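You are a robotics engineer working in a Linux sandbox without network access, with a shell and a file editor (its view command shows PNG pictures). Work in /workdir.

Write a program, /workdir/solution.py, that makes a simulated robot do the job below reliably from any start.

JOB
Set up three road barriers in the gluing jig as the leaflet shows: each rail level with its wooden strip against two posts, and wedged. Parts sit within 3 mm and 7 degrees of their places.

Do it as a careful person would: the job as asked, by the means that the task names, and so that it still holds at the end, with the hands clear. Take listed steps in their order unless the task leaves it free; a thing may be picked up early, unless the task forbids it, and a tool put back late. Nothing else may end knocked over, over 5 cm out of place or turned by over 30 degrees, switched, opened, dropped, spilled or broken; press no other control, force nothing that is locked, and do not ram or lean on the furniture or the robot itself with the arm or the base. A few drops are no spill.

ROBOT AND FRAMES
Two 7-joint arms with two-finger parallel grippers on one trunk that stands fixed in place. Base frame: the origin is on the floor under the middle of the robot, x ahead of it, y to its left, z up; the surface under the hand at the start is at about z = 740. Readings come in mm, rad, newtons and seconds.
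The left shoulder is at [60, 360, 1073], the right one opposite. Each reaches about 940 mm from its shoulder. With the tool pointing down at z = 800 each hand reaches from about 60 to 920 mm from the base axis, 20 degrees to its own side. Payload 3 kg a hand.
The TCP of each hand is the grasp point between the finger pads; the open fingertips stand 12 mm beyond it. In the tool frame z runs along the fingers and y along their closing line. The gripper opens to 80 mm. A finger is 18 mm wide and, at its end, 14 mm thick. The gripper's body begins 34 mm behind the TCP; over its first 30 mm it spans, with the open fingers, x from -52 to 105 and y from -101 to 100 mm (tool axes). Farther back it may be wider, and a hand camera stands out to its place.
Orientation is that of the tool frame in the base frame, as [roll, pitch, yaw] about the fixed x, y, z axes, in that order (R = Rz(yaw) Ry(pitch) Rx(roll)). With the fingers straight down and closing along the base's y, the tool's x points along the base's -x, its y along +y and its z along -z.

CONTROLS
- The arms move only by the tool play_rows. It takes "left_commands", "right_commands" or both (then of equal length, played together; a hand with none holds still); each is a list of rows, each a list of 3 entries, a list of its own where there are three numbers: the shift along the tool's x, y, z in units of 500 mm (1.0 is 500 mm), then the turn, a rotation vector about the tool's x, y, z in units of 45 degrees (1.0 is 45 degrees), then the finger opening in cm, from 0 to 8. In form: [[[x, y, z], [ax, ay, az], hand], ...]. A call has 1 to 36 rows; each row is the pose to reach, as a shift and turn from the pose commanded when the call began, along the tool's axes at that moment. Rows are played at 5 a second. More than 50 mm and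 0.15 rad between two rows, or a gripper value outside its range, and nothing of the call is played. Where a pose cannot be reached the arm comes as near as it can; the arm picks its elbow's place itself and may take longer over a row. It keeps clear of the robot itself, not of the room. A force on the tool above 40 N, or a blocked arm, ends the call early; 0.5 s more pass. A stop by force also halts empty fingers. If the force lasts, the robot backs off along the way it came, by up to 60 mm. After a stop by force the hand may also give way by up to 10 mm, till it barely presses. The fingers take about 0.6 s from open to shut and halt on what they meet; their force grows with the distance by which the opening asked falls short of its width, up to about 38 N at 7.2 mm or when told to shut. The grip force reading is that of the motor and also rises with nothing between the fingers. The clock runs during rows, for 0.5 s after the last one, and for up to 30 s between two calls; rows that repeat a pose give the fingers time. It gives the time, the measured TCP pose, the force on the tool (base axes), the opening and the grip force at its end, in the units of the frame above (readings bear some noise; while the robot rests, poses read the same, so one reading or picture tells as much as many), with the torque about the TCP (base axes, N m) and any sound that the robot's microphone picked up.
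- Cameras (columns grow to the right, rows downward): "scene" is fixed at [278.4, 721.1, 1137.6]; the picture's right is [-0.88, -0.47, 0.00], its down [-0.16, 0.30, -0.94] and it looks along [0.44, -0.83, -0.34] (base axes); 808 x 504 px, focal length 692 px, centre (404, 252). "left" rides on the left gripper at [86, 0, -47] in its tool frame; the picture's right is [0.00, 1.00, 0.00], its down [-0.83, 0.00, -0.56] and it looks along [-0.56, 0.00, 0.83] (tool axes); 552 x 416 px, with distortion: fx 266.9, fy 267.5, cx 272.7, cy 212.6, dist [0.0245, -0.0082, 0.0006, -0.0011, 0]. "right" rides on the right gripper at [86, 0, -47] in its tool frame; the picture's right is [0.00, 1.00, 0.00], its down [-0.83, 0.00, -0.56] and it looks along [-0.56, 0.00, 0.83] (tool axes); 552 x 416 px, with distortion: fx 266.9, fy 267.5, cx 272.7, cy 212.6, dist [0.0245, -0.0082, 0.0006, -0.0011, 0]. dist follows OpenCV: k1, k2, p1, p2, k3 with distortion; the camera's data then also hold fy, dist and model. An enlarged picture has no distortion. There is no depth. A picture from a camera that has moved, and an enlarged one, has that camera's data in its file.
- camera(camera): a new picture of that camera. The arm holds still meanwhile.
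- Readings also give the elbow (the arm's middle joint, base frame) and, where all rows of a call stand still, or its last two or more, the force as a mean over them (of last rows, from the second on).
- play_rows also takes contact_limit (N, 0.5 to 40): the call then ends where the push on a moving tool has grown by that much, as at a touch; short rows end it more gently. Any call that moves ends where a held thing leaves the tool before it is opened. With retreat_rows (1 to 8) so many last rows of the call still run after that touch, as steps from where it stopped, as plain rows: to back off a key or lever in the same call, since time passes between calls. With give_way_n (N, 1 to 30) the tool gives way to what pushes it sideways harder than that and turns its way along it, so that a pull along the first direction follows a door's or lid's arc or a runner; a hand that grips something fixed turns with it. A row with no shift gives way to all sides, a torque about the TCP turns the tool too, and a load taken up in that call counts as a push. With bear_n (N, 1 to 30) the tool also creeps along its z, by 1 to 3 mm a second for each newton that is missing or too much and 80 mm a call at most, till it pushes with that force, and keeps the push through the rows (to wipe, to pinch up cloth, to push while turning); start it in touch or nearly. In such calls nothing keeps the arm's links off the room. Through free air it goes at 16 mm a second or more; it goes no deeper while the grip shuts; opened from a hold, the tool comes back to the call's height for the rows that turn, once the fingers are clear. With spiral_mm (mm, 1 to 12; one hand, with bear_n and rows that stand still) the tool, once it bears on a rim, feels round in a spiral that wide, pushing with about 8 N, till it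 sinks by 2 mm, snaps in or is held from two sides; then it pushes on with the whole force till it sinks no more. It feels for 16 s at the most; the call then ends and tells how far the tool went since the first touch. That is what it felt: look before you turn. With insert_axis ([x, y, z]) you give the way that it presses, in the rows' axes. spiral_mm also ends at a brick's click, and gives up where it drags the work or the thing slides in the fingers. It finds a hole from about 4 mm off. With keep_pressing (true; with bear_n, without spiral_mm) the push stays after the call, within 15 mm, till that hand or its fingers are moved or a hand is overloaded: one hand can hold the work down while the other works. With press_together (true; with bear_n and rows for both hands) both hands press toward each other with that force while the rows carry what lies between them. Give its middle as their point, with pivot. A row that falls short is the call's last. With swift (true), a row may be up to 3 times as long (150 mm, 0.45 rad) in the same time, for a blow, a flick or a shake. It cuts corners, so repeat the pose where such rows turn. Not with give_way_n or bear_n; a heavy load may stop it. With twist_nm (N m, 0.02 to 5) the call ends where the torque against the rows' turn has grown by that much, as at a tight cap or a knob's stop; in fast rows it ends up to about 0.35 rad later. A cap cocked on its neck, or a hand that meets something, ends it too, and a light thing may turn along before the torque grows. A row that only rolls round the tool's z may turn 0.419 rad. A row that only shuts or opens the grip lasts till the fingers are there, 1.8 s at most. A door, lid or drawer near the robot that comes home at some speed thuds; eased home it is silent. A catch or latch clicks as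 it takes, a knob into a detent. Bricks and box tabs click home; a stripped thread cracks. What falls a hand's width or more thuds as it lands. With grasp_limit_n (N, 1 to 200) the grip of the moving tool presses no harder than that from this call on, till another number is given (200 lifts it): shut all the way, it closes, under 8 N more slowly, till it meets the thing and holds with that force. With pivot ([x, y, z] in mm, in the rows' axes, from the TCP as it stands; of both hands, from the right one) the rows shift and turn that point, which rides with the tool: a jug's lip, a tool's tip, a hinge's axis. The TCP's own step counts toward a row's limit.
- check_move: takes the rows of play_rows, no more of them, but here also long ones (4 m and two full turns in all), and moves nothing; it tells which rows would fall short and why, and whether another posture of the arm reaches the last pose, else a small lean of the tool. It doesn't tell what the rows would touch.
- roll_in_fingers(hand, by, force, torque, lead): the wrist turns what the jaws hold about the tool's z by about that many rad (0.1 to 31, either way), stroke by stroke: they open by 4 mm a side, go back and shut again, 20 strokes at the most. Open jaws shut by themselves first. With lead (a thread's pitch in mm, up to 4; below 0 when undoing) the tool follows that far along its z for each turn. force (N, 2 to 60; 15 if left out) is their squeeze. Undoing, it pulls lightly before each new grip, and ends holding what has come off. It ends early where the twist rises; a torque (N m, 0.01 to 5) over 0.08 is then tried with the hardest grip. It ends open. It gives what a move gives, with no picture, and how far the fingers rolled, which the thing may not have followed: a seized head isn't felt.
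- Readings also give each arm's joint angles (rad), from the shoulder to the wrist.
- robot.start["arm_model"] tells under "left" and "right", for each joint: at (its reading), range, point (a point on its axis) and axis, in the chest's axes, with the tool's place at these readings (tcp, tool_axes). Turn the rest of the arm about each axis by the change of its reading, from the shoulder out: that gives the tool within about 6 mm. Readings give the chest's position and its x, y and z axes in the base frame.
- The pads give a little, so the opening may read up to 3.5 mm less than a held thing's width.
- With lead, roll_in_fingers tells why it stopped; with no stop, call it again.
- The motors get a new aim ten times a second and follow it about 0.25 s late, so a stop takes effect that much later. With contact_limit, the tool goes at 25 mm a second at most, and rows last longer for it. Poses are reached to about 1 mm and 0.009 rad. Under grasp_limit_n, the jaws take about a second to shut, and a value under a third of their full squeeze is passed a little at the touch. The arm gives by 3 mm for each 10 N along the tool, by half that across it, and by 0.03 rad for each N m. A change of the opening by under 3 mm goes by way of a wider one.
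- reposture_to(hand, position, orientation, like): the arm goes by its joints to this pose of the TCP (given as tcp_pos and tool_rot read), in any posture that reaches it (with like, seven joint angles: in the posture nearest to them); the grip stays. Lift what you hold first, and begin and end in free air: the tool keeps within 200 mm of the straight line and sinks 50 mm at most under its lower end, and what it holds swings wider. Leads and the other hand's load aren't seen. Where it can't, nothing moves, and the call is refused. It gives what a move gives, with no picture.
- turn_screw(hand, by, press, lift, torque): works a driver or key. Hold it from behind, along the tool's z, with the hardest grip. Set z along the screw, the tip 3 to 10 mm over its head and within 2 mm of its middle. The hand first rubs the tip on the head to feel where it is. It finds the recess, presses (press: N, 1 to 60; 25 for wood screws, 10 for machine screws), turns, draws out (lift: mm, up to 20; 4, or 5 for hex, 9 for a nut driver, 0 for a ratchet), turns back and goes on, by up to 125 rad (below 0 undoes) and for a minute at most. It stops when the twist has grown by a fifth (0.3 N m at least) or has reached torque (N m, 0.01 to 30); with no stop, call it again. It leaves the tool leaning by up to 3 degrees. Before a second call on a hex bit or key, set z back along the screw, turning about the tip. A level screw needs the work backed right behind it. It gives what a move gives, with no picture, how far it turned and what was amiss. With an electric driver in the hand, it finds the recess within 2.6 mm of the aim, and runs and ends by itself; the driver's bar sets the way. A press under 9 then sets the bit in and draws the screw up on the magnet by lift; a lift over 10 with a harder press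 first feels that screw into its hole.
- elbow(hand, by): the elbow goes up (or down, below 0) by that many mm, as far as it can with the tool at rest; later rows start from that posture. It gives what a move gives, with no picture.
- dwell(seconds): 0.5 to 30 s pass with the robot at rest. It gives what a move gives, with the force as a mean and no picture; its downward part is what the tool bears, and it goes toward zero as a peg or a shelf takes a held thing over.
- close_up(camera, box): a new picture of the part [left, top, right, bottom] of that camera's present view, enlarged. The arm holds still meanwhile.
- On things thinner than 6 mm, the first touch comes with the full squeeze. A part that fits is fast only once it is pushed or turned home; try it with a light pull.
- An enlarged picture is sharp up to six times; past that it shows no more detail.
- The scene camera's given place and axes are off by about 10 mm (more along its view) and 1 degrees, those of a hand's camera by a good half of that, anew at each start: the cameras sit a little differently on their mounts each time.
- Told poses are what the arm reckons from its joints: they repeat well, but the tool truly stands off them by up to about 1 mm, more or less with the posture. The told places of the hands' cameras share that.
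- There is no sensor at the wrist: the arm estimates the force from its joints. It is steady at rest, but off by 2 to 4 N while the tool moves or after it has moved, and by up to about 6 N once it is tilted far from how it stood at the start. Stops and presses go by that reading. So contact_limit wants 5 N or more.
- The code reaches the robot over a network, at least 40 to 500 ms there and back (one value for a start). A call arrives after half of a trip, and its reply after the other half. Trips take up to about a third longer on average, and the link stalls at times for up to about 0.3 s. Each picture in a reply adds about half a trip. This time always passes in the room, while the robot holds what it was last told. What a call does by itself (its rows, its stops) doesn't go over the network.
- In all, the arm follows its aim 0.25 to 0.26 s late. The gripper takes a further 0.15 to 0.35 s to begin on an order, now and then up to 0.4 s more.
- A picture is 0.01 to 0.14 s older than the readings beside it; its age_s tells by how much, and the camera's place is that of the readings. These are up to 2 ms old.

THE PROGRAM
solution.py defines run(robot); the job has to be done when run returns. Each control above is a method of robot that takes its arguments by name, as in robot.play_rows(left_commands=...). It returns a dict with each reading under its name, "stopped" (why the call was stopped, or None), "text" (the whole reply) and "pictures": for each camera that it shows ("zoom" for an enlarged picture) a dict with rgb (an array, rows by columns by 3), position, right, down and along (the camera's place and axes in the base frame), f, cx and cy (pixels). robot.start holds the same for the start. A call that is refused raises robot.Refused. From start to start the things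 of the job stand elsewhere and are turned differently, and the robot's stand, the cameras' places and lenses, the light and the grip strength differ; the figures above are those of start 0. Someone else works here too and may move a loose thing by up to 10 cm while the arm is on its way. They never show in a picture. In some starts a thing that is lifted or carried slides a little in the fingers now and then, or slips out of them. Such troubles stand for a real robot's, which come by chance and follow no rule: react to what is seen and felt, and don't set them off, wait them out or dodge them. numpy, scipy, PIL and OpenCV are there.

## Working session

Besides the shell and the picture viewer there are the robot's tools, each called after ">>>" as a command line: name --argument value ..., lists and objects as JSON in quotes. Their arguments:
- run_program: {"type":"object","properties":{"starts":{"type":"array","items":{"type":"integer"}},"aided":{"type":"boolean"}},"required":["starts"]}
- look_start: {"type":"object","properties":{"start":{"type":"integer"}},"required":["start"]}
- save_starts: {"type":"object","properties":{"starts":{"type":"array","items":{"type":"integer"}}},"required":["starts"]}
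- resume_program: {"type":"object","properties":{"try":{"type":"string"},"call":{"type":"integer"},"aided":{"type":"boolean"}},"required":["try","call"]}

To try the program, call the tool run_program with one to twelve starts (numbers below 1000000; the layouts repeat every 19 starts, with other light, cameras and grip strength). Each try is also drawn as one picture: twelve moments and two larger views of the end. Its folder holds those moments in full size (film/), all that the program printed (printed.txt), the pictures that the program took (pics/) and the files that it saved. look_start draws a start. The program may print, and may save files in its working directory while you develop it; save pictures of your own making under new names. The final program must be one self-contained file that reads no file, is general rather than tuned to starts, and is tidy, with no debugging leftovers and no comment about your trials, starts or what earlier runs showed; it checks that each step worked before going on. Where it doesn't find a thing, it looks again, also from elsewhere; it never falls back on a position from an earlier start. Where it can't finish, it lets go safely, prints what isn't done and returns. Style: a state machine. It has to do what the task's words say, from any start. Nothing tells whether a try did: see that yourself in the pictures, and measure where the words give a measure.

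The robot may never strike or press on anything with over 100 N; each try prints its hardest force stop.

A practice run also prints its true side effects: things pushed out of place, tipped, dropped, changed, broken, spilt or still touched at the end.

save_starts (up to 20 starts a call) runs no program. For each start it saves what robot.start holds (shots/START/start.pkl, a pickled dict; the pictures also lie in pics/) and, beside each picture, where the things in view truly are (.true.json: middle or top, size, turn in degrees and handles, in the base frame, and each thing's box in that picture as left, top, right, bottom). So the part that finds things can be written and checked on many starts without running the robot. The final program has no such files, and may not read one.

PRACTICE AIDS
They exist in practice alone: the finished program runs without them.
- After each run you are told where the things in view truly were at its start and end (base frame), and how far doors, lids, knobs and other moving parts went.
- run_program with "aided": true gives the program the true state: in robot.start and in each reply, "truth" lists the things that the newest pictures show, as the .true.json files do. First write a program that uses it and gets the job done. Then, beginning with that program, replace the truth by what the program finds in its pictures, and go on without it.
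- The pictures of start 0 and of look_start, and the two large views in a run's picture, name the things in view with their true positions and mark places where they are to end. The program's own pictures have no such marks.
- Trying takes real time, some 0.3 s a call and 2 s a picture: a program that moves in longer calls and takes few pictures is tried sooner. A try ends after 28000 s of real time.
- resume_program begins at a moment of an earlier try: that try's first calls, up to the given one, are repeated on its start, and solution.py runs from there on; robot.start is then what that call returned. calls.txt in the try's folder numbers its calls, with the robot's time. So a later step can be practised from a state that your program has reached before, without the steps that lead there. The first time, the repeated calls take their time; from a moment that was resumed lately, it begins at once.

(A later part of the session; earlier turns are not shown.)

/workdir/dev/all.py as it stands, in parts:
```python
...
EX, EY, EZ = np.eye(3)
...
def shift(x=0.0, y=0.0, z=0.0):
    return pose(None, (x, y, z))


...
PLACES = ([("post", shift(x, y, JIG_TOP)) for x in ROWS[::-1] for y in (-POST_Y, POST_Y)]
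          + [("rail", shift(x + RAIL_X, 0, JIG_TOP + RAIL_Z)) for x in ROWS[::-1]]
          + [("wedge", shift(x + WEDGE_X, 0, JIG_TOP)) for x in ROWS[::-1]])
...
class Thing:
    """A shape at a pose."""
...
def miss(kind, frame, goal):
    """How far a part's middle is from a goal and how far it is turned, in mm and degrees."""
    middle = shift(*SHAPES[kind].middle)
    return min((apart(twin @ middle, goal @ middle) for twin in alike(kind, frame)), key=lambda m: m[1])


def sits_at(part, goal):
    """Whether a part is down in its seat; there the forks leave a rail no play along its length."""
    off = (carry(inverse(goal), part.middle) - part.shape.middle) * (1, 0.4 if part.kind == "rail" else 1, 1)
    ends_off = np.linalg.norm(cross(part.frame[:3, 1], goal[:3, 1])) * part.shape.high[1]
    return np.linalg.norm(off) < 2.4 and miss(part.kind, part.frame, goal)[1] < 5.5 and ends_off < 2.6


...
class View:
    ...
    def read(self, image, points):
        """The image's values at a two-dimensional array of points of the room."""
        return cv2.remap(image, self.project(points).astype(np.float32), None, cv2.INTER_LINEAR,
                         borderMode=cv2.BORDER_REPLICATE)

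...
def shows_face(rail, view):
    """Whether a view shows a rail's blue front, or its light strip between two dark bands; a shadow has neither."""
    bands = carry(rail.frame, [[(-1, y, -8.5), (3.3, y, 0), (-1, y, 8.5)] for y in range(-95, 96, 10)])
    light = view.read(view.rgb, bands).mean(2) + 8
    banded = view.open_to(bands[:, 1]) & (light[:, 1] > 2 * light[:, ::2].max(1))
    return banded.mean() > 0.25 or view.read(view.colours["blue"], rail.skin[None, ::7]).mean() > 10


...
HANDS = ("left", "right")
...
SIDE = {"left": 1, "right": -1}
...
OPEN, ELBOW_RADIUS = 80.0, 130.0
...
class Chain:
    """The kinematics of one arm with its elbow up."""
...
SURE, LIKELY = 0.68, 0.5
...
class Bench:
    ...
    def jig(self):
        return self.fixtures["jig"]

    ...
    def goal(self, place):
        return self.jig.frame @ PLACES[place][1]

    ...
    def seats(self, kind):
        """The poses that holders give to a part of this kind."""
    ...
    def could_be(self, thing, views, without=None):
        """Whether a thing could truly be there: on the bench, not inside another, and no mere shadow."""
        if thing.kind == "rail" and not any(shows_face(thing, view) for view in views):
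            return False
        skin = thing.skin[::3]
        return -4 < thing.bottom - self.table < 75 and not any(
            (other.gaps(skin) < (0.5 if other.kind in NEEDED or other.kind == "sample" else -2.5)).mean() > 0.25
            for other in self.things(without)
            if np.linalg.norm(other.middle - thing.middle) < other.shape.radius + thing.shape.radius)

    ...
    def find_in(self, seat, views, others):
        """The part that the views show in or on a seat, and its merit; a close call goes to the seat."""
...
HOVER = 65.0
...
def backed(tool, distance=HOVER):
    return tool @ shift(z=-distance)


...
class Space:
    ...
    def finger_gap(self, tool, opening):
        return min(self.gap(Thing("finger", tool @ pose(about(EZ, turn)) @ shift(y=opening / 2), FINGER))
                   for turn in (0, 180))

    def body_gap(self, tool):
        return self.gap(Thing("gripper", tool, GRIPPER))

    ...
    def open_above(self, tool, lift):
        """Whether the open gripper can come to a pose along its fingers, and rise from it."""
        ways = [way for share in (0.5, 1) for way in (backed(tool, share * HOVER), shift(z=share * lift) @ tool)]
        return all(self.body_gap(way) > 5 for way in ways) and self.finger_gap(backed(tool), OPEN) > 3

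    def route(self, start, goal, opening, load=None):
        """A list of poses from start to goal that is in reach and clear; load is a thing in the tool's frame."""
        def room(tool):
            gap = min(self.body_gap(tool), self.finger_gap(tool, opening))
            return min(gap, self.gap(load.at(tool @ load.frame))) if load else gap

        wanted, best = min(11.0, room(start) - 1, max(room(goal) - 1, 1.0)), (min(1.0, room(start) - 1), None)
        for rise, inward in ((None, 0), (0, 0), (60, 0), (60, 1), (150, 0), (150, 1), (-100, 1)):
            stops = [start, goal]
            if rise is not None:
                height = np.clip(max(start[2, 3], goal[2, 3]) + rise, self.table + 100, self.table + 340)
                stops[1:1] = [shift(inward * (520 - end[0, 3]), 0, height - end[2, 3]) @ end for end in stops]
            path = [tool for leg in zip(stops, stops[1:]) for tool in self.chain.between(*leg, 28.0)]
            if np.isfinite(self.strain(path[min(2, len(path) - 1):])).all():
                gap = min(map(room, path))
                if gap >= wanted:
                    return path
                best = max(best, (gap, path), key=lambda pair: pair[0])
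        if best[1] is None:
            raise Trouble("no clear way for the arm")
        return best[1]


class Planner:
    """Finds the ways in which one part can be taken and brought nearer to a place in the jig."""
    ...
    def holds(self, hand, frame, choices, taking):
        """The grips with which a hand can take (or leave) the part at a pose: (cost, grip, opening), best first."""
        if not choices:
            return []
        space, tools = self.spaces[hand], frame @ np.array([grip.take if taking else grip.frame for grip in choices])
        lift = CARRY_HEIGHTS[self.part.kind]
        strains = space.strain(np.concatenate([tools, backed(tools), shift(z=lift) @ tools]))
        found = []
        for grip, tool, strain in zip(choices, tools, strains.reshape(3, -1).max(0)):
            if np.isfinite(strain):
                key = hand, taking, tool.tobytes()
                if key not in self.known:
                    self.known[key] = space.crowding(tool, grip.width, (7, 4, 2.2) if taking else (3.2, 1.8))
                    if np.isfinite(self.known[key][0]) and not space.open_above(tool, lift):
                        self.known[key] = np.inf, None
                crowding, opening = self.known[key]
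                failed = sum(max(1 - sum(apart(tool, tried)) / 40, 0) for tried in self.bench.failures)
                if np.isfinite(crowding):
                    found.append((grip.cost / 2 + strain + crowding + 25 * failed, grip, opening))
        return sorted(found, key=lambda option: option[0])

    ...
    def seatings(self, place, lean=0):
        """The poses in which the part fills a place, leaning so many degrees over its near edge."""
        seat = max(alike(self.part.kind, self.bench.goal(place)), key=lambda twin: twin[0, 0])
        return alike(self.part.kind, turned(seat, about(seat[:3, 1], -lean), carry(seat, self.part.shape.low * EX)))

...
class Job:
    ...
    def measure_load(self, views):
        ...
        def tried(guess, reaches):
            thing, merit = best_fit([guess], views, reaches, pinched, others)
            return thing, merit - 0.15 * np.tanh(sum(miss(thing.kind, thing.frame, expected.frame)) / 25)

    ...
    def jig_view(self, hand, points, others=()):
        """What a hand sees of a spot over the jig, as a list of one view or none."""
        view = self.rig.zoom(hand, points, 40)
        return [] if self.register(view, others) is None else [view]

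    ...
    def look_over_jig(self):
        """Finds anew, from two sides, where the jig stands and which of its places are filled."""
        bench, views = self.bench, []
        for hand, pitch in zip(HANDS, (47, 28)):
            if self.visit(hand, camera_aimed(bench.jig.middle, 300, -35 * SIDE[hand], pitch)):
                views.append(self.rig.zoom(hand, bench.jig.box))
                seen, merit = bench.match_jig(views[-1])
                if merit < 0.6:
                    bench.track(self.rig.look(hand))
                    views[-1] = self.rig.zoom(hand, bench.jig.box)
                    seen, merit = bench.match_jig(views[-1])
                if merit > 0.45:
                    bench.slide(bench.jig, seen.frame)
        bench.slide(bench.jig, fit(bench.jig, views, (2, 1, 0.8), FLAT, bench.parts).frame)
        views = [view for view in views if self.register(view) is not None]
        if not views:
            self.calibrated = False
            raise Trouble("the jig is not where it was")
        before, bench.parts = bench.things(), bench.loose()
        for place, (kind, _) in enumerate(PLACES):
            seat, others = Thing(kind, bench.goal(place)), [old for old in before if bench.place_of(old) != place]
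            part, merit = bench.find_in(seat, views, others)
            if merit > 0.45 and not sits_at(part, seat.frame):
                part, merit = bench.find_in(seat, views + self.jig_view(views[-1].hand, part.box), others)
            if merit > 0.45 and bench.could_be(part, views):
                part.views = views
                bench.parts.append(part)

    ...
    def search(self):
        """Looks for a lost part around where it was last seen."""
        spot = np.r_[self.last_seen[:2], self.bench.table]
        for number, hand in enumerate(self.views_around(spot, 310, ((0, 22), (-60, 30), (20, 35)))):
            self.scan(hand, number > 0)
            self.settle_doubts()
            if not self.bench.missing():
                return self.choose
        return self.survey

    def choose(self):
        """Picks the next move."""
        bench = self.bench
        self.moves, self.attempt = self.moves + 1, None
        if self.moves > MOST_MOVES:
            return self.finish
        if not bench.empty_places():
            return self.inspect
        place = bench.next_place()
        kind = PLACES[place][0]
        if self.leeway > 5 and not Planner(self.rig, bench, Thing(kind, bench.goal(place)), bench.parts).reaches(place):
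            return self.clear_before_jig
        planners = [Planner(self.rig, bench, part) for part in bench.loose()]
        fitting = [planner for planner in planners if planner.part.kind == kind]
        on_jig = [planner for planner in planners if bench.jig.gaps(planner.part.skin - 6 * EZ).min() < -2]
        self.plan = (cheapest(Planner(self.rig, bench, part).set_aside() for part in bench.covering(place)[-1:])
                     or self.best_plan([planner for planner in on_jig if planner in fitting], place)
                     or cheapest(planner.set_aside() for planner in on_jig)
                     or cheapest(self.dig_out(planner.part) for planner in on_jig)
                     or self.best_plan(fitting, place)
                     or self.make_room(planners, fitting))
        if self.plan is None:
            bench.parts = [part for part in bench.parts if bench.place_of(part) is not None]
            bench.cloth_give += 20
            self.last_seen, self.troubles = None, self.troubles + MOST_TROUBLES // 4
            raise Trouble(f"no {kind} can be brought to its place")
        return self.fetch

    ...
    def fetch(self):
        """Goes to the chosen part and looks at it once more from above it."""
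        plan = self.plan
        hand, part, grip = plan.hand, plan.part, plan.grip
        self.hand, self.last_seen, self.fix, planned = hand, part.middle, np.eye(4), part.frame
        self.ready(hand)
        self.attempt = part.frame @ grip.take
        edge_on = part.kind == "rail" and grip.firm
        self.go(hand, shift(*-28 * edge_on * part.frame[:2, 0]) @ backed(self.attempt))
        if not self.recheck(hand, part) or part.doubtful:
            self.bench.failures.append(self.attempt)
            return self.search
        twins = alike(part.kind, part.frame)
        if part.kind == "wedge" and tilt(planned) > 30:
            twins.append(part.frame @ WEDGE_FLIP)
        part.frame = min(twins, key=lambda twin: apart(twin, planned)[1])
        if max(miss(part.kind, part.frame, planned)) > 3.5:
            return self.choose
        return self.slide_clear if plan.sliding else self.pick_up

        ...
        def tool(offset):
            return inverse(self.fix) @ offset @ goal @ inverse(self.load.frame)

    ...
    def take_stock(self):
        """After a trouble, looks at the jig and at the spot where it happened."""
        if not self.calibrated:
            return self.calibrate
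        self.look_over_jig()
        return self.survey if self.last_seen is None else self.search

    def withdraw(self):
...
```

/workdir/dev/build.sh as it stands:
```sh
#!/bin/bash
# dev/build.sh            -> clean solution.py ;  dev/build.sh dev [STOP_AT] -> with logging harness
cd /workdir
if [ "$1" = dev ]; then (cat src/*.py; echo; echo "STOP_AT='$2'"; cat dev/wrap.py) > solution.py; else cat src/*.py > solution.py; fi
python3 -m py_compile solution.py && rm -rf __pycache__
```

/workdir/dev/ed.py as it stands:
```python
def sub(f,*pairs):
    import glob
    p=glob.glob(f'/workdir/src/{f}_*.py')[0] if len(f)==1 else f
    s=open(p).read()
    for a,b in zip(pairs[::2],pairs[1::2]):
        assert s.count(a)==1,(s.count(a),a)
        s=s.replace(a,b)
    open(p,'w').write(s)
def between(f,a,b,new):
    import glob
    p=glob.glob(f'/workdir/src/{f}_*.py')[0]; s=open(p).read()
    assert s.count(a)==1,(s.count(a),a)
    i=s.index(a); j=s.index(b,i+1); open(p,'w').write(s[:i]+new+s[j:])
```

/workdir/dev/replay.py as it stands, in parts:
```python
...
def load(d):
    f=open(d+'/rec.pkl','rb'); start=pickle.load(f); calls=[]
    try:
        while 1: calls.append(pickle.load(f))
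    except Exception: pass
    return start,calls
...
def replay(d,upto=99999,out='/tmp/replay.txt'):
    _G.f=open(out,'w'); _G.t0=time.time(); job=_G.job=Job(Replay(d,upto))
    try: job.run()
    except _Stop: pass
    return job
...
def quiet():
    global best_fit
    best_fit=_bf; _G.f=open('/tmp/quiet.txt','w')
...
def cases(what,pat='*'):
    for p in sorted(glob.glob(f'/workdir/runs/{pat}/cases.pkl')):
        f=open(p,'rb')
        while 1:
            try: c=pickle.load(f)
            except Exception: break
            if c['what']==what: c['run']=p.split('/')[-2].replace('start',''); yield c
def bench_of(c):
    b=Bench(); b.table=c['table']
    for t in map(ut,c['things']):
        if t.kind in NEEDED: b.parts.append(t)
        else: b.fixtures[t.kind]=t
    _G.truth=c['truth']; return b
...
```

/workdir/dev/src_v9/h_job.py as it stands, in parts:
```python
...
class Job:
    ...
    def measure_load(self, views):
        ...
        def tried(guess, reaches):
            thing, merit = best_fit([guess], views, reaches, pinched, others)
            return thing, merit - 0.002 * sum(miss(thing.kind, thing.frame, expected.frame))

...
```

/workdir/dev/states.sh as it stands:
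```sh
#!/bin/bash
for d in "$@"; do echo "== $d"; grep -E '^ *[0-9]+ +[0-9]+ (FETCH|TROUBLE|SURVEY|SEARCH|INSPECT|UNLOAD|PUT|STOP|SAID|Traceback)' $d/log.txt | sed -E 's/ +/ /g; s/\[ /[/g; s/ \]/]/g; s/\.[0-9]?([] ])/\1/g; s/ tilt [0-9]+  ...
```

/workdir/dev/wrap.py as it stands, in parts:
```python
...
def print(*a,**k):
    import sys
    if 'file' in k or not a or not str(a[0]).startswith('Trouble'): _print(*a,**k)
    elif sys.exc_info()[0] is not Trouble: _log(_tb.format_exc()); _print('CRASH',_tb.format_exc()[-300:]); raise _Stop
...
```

```bash
cd /workdir; export OMP_NUM_THREADS=1; python3 - <<'E'
exec(open('dev/ed.py').read())
sub('h','merit - 0.002 * sum(miss(thing.kind, thing.frame, expected.frame))','merit - 0.15 * np.tanh(sum(miss(thing.kind, thing.frame, expected.frame)) / 25)',
'''            if merit > 0.45 and not sits_at(part, seat.frame):
                part, merit = bench.find_in(seat, views + self.jig_view(views[-1].hand, part.box), others)
            if merit > 0.45 and bench.could_be(part, views):
                part.views = views
''','''            if merit > 0.45 and (merit < SURE or not sits_at(part, seat.frame)):
                part, merit = bench.find_in(seat, views + self.jig_view(views[-1].hand, part.box), others)
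            if merit > 0.55 and bench.could_be(part, views):
                part.views, part.doubtful = views, not sits_at(part, seat.frame)
''',
'''            bench.cloth_give += 20
''','''            bench.cloth_give, bench.failures = bench.cloth_give + 20, []
''',
'''        """Looks for a lost part around where it was last seen."""
''','''        """Looks for a lost part around where it was last seen."""
        if self.last_seen is None:
            return self.survey
''',
'''        return self.survey if self.last_seen is None else self.search
''','''        return self.search
''')
sub('f','''        if thing.kind == "rail" and not any(shows_face(thing, view) for view in views):
''','''        held = any(np.linalg.norm(seat.middle - thing.middle) < 15 for seat in self.seats(thing.kind))
        if thing.kind == "rail" and not held and not any(shows_face(thing, view) for view in views):
''')
between('g','        ways = [way for share in (0.5, 1)','    def route(','''        for way, left in ((-tool[:3, 2], HOVER), (EZ, lift)):
            gone, spare = 0.0, 0.0
            while gone < left:
                gone = min(gone + spare + 3, left)
                spare = self.body_gap(shift(*gone * way) @ tool) - min(1.5 + gone / 8, 5)
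                if spare < 0:
                    return False
        return self.finger_gap(backed(tool), OPEN) > 3

'''.replace('left','length'))
sub('g','if np.isfinite(crowding):\n                    found','if np.isfinite(crowding) and failed < 1.7:\n                    found')
E
cat > /tmp/t6.py <<'E'
exec(open('/workdir/dev/replay.py').read()); quiet()
job=pickle.load(open('/workdir/data/jobs/cal_022_start13.job','rb'))
for d in sorted(glob.glob('runs/02[45]_start*')):
    c=next(cases('load',d.split('/')[-1])); b=bench_of(c); c0=next(cases('look_over_jig',d.split('/')[-1]))
    b.jig.frame=bench_of(c0).jig.frame; b.wall=b.jig.frame[1,3]-615
    st=pickle.load(open(d+'/rec.pkl','rb')); job.rig.chains={h:Chain(st['arm_model'][h],np.array(st['chest position']),SIDE[h]) for h in HANDS}
    out=[]; t0=time.time()
    far=[p for p in range(12) if b.goal(p)[0,3]>b.jig.frame[0,3]+25]
    for p in far:
        P=Planner(job.rig,b,Thing(PLACES[p][0],b.goal(p)),b.parts)
        H=[[h for g in P.seatings(p) for h in P.holds(hand,g,P.firm,False)] for hand in HANDS]
        out.append('%d:%d+%d/%d c%.0f'%(p,len(H[0]),len(H[1]),len(P.firm)/6,min([h[0] for h in H[0]+H[1]],default=-1)))
    print(d[-2:],int(d[-2:])%19,b.jig.frame[:2,3].round(),b.fixtures['leaflet'].frame[0,3].round(),' '.join(out),'%.0fs'%(time.time()-t0),flush=True)
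E
timeout 570 python3 /tmp/t6.py
```

```text
20 1 [740. -70.] 907.0 0:0+8/25 c15 1:0+0/25 c-1 6:0+140/65 c5 9:12+24/7 c2 2s
21 2 [690. -70.] 922.0 0:0+100/25 c3 1:78+74/25 c4 6:76+204/65 c3 9:18+30/7 c2 3s
24 5 [690.  29.] 927.0 0:58+68/25 c3 1:98+26/25 c3 6:168+122/65 c3 9:24+24/7 c2 3s
26 7 [640. -70.] 856.0 0:42+110/25 c3 1:94+90/25 c2 6:136+234/65 c2 9:24+36/7 c2 4s
32 13 [640.  30.] 798.0 0:74+78/25 c2 1:72+58/25 c6 6:212+170/65 c2 9:36+30/7 c2 4s
33 14 [ 640. -119.] 818.0 0:22+120/25 c3 1:78+98/25 c2 6:90+244/65 c2 9:24+36/7 c2 3s
34 15 [690. -20.] 873.0 0:42+78/25 c3 1:86+50/25 c3 6:130+162/65 c3 9:24+24/7 c2 3s
35 16 [690. -20.] 898.0 0:42+76/25 c3 1:86+50/25 c3 6:134+162/65 c3 9:24+24/7 c2 4s
27 8 [640. -71.] 840.0 0:42+108/25 c3 1:94+90/25 c2 6:134+234/65 c2 9:24+36/7 c2 3s
28 9 [ 690. -120.] 909.0 0:0+108/25 c3 1:54+82/25 c3 6:30+232/65 c3 9:12+30/7 c2 3s
29 10 [640. -70.] 853.0 0:42+110/25 c3 1:94+90/25 c2 6:136+234/65 c2 9:24+36/7 c2 3s
30 11 [790. -19.] 971.0 0:0+0/25 c-1 1:0+0/25 c-1 6:0+0/65 c-1 9:6+12/7 c5 1s
31 12 [ 673. -113.] 894.0 4:80+74/25 c2 5:0+116/25 c2 8:0+194/65 c2 11:12+30/7 c2 3s
37 18 [ 690. -120.] 864.0 0:0+108/25 c3 1:54+82/25 c3 6:32+232/65 c3 9:12+30/7 c2 3s
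38 0 [ 741. -120.] 942.0 0:0+76/25 c3 1:0+58/25 c10 6:0+188/65 c3 9:0+24/7 c2 2s
41 3 [649. -66.] 849.0 0:50+108/25 c3 1:94+74/25 c2 6:142+212/65 c3 9:24+36/7 c2 4s
42 4 [640. -71.] 775.0 0:2+14/25 c15 1:64+48/25 c7 6:136+234/65 c2 9:24+36/7 c2 4s
44 6 [691. -70.] 864.0 0:0+98/25 c3 1:78+74/25 c4 6:76+204/65 c3 9:18+30/7 c2 4s
51 13 [640.  31.] 797.0 0:74+78/25 c2 1:72+58/25 c6 6:214+168/65 c2 9:36+30/7 c2 5s
55 17 [ 791. -170.] 971.0 0:0+0/25 c-1 1:0+0/25 c-1 6:0+20/65 c12 9:0+18/7 c3 2s
```

```bash
cd /workdir; dev/states.sh runs/025_start37 runs/025_start51 runs/025_start30 | grep -v INSPECT | cut -c1-140
```

```text
== runs/025_start37
94 SURVEY
212 right wedge [693 19 757] tilt 67 yaw -92 d 1 cost 54 open 38 lean 8 place None
239 SEARCH
259 right post [588 134 766] d 0 cost 4 open 36 place 0
286 right post [536 290 758] d 0 cost 5 open 36 lean 10 place 1
310 right post [689 152 766] d 0 cost 9 open 36 lean 20 place 2
335 left post [788 127 766] d 0 cost 3 open 36 place 3
362 left post [831 191 758] d 0 cost 5 open 36 lean 10 place 4
385 left post [731 340 758] d 0 cost 3 open 36 place 5
417 right rail [647 -413 764] d 0 cost 5 open 21 place 6
454 right rail [689 -362 755] tilt 1 yaw -183 d 3 cost 15 open 21 lean 1 place 7
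491 right rail [536 -398 745] tilt 89 yaw -138 d 2 cost 51 open 35 lean 3 place 8 HANDOVER
500 STOP stopped in row 7 (right hand): the held thing left the tool; the commanded pose is now the measured one
500 TROUBLE the right arm was stopped: stopped in row 7 (right hand): the held thing left the tool; the commanded pose is now the measured o
512 SEARCH
519 right rail [524 -389 749] tilt 90 yaw -138 d 1 cost 40 open 35 lean 2 place 8 HANDOVER
568 right wedge [500 19 766] d 0 cost 3 open 38 place 9
591 left wedge [752 79 774] d 0 cost 3 open 38 place 10
603 STOP stopped in row 8 (left hand): the held thing left the tool; the commanded pose is now the measured one
603 TROUBLE the left arm was stopped: stopped in row 8 (left hand): the held thing left the tool; the commanded pose is now the measured one
613 SEARCH
625 left wedge [593 55 774] d 1 cost 5 open 38 place 10
650 right wedge [708 21 744] tilt 84 yaw 0 d 0 cost 68 open 60 lean 6 place None
674 SEARCH
685 left wedge [500 19 744] tilt 84 yaw -59 d 0 cost 60 open 38 lean 24 place None
706 SEARCH
716 right wedge [500 19 766] d 0 cost 6 open 38 place 11
757 UNLOAD
== runs/025_start51
99 SURVEY
153 left post [664 401 767] d 0 cost 3 open 36 place 0
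176 left post [517 287 764] tilt 11 yaw 27 d 1 cost 9 open 36 lean 11 place 1
201 left post [640 303 767] d 0 cost 4 open 36 place 2
224 left post [710 303 767] d 0 cost 4 open 36 place 3
247 left post [528 385 766] tilt 20 yaw -9 d 1 cost 6 open 36 lean 21 place 4
272 left post [896 329 759] d 0 cost 61 open 25 lean 30 place None
295 right post [440 19 759] d 0 cost 2 open 36 place 5
305 SEARCH
319 right post [394 75 759] d 0 cost 2 open 36 place 5
366 right rail [603 -258 765] d 1 cost 4 open 21 place 6
413 right rail [648 -258 765] d 1 cost 4 open 21 place 7
461 right rail [521 -240 743] tilt 90 yaw -176 d 1 cost 53 open 50 place None SLIDE
472 right rail [487 -241 743] tilt 90 yaw -176 d 1 cost 41 open 35 place 8 HANDOVER
532 right wedge [617 181 766] d 0 cost 3 open 38 place 9
555 left wedge [692 178 766] d 0 cost 3 open 38 place 10
586 right wedge [500 223 745] tilt 84 yaw -26 d 0 cost 63 open 38 lean 44 place None
588 TROUBLE no clear way for the arm
602 SEARCH
617 right wedge [500 223 745] tilt 84 yaw -26 d 0 cost 83 open 38 lean 34 place None
651 SEARCH
659 left wedge [439 19 766] d 1 cost 3 open 38 place 11
690 UNLOAD
== runs/025_start30
103 SURVEY
184 right post [631 182 758] d 1 cost 14 open 36 lean 30 place 0
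187 SEARCH
205 left post [858 328 766] d 2 cost 54 open 25 lean 10 place None
225 right post [530 20 758] d 1 cost 13 open 36 lean 30 place 0
257 left post [790 267 766] d 1 cost 24 open 36 lean 20 place 1
286 left post [671 312 764] tilt 17 yaw -95 d 1 cost 13 open 36 lean 21 place 2
309 left post [748 420 758] d 2 cost 3 open 36 place 3
332 left post [614 247 758] d 1 cost 3 open 36 place 4
355 left post [858 254 766] d 2 cost 54 open 25 lean 10 place None
375 right post [529 20 758] d 0 cost 2 open 36 place 5
418 right rail [794 -304 766] tilt 1 yaw 0 d 2 cost 13 open 21 lean 10 place 6
462 right rail [749 -304 767] tilt 1 yaw 0 d 3 cost 4 open 21 lean 1 place 7
507 right rail [666 -166 743] tilt 90 yaw -91 d 0 cost 40 open 35 place 8 HANDOVER
565 left wedge [851 181 773] d 1 cost 7 open 38 lean 20 place 9
594 left wedge [753 132 765] d 1 cost 4 open 38 place 10
617 left wedge [728 211 773] d 0 cost 8 open 38 place 11
651 UNLOAD
```

```bash
cd /workdir; export OMP_NUM_THREADS=1; cp -n data/jobs/s*.job /tmp/; (timeout 560 python3 dev/b_plan.py s9 wedge 5 14 > /tmp/o1.txt 2>&1 & timeout 560 python3 dev/b_plan.py s22 post 5 14 > /tmp/o2.txt 2>&1; wait); sed -E 's/ +/ /g' /tmp/o1.txt /tmp/o2.txt | cut -c1-150
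```

```text
 0 place 10 wedge [ 706.9 -447.4 760. ] tilt 90.0 yaw -178.7: r73>t0 r3 2s
 1 place 9 wedge [455.6 -23.6 747. ] tilt 90.0 yaw -82.3: r65>t0 r3 4s
 2 place 11 wedge [ 531.5 -378.8 744.6] tilt 84.0 yaw -84.1: r69>t0 l3 3s
 3 place 9 wedge [ 626.3 -273.2 744.6] tilt 84.0 yaw 46.6: r56>t84= l62>t0 r3 11s
 4 place 9 wedge [491. 22.5 747. ] tilt 90.0 yaw -188.7: l70>t0 r7 5s
 5 place 11 wedge [530.5 -32. 747. ] tilt 90.0 yaw -168.8: r70>t0 r3 5s
 6 place 9 wedge [ 485.4 -440.5 744.6] tilt 84.0 yaw -171.0: r64>t0 r8 3s
 7 place 10 wedge [475.1 -43.5 752. ] tilt 90.0 yaw 0.3: l68>t0 l3 4s
 8 place 11 wedge [772.6 238.9 755. ] tilt 90.0 yaw 9.7: l42>t90= r71>t0 r3 23s
 9 place 10 wedge [430.5 207.3 752. ] tilt 90.0 yaw 43.6: r68>t0 r3 5s
10 place 9 wedge [ 719.1 -468. 752.6] tilt 84.0 yaw 4.6: r58>t0 r6 3s
11 place 9 wedge [ 626.6 -352.9 760. ] tilt 90.0 yaw -240.4: r68>t90= l69>t0 r3 18s
12 place 9 wedge [ 529.6 -137.9 752. ] tilt 90.0 yaw -6.1: r61>t90= l69>t0 r8 9s
13 place 9 wedge [ 541.7 -341.3 752. ] tilt 90.0 yaw -93.1: r50>t90= l69>t0 r8 18s
 0 place 2 post [ 677.6 -395.6 760. ] tilt 112.0 yaw 1.3: DEAD 9s
 1 place 0 post [452.9 28.3 755.1] tilt 103.5 yaw -82.3: r64>t14 r2 6s
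 2 place 4 post [ 520.8 -326.9 755.1] tilt 103.5 yaw -84.1: r70>t14 r2 5s
 3 place 1 post [ 605.6 -221.4 755.1] tilt 103.5 yaw 46.6: r52>t103= l64>t14 r2 11s
 4 place 0 post [484.6 74.3 755.1] tilt 103.5 yaw -188.7: l67>t14 l2 6s
 5 place 4 post [ 634. -365.6 760. ] tilt 112.0 yaw 10.9: r59>t112= l69>t29 r2 14s
 6 place 1 post [ 479.5 -388.7 755.1] tilt 103.5 yaw -171.0: r60>t29 r2 3s
 7 place 3 post [470.4 8.4 752. ] tilt 112.0 yaw -179.7: r72>t29 r2 6s
 8 place 4 post [ 734.1 -234.2 755.1] tilt 103.5 yaw -235.1: r52>t103= r64>t14 r2 9s
 9 place 2 post [ 647.6 -225.8 755.1] tilt 103.5 yaw -118.0: r82>t14 r2 2s
10 place 1 post [486.2 -13.6 752. ] tilt 112.0 yaw -228.9: l69>t29 r2 6s
11 place 0 post [504.7 51.5 755.1] tilt 103.5 yaw 81.9: l66>t14 r2 2s
12 place 1 post [ 620.3 -317.9 760. ] tilt 112.0 yaw -16.9: r58>t112= l72>t29 r2 11s
13 place 1 post [524.7 367.8 752. ] tilt 112.0 yaw -160.1: l80>t29 r2 5s
```

```bash
cd /workdir; awk 'length>120' src/*.py; cp -r src dev/src_v10; dev/build.sh dev; rm -rf runs/01[0-6]_start*/{rec.pkl,pics}
```

```text
(no output)
```

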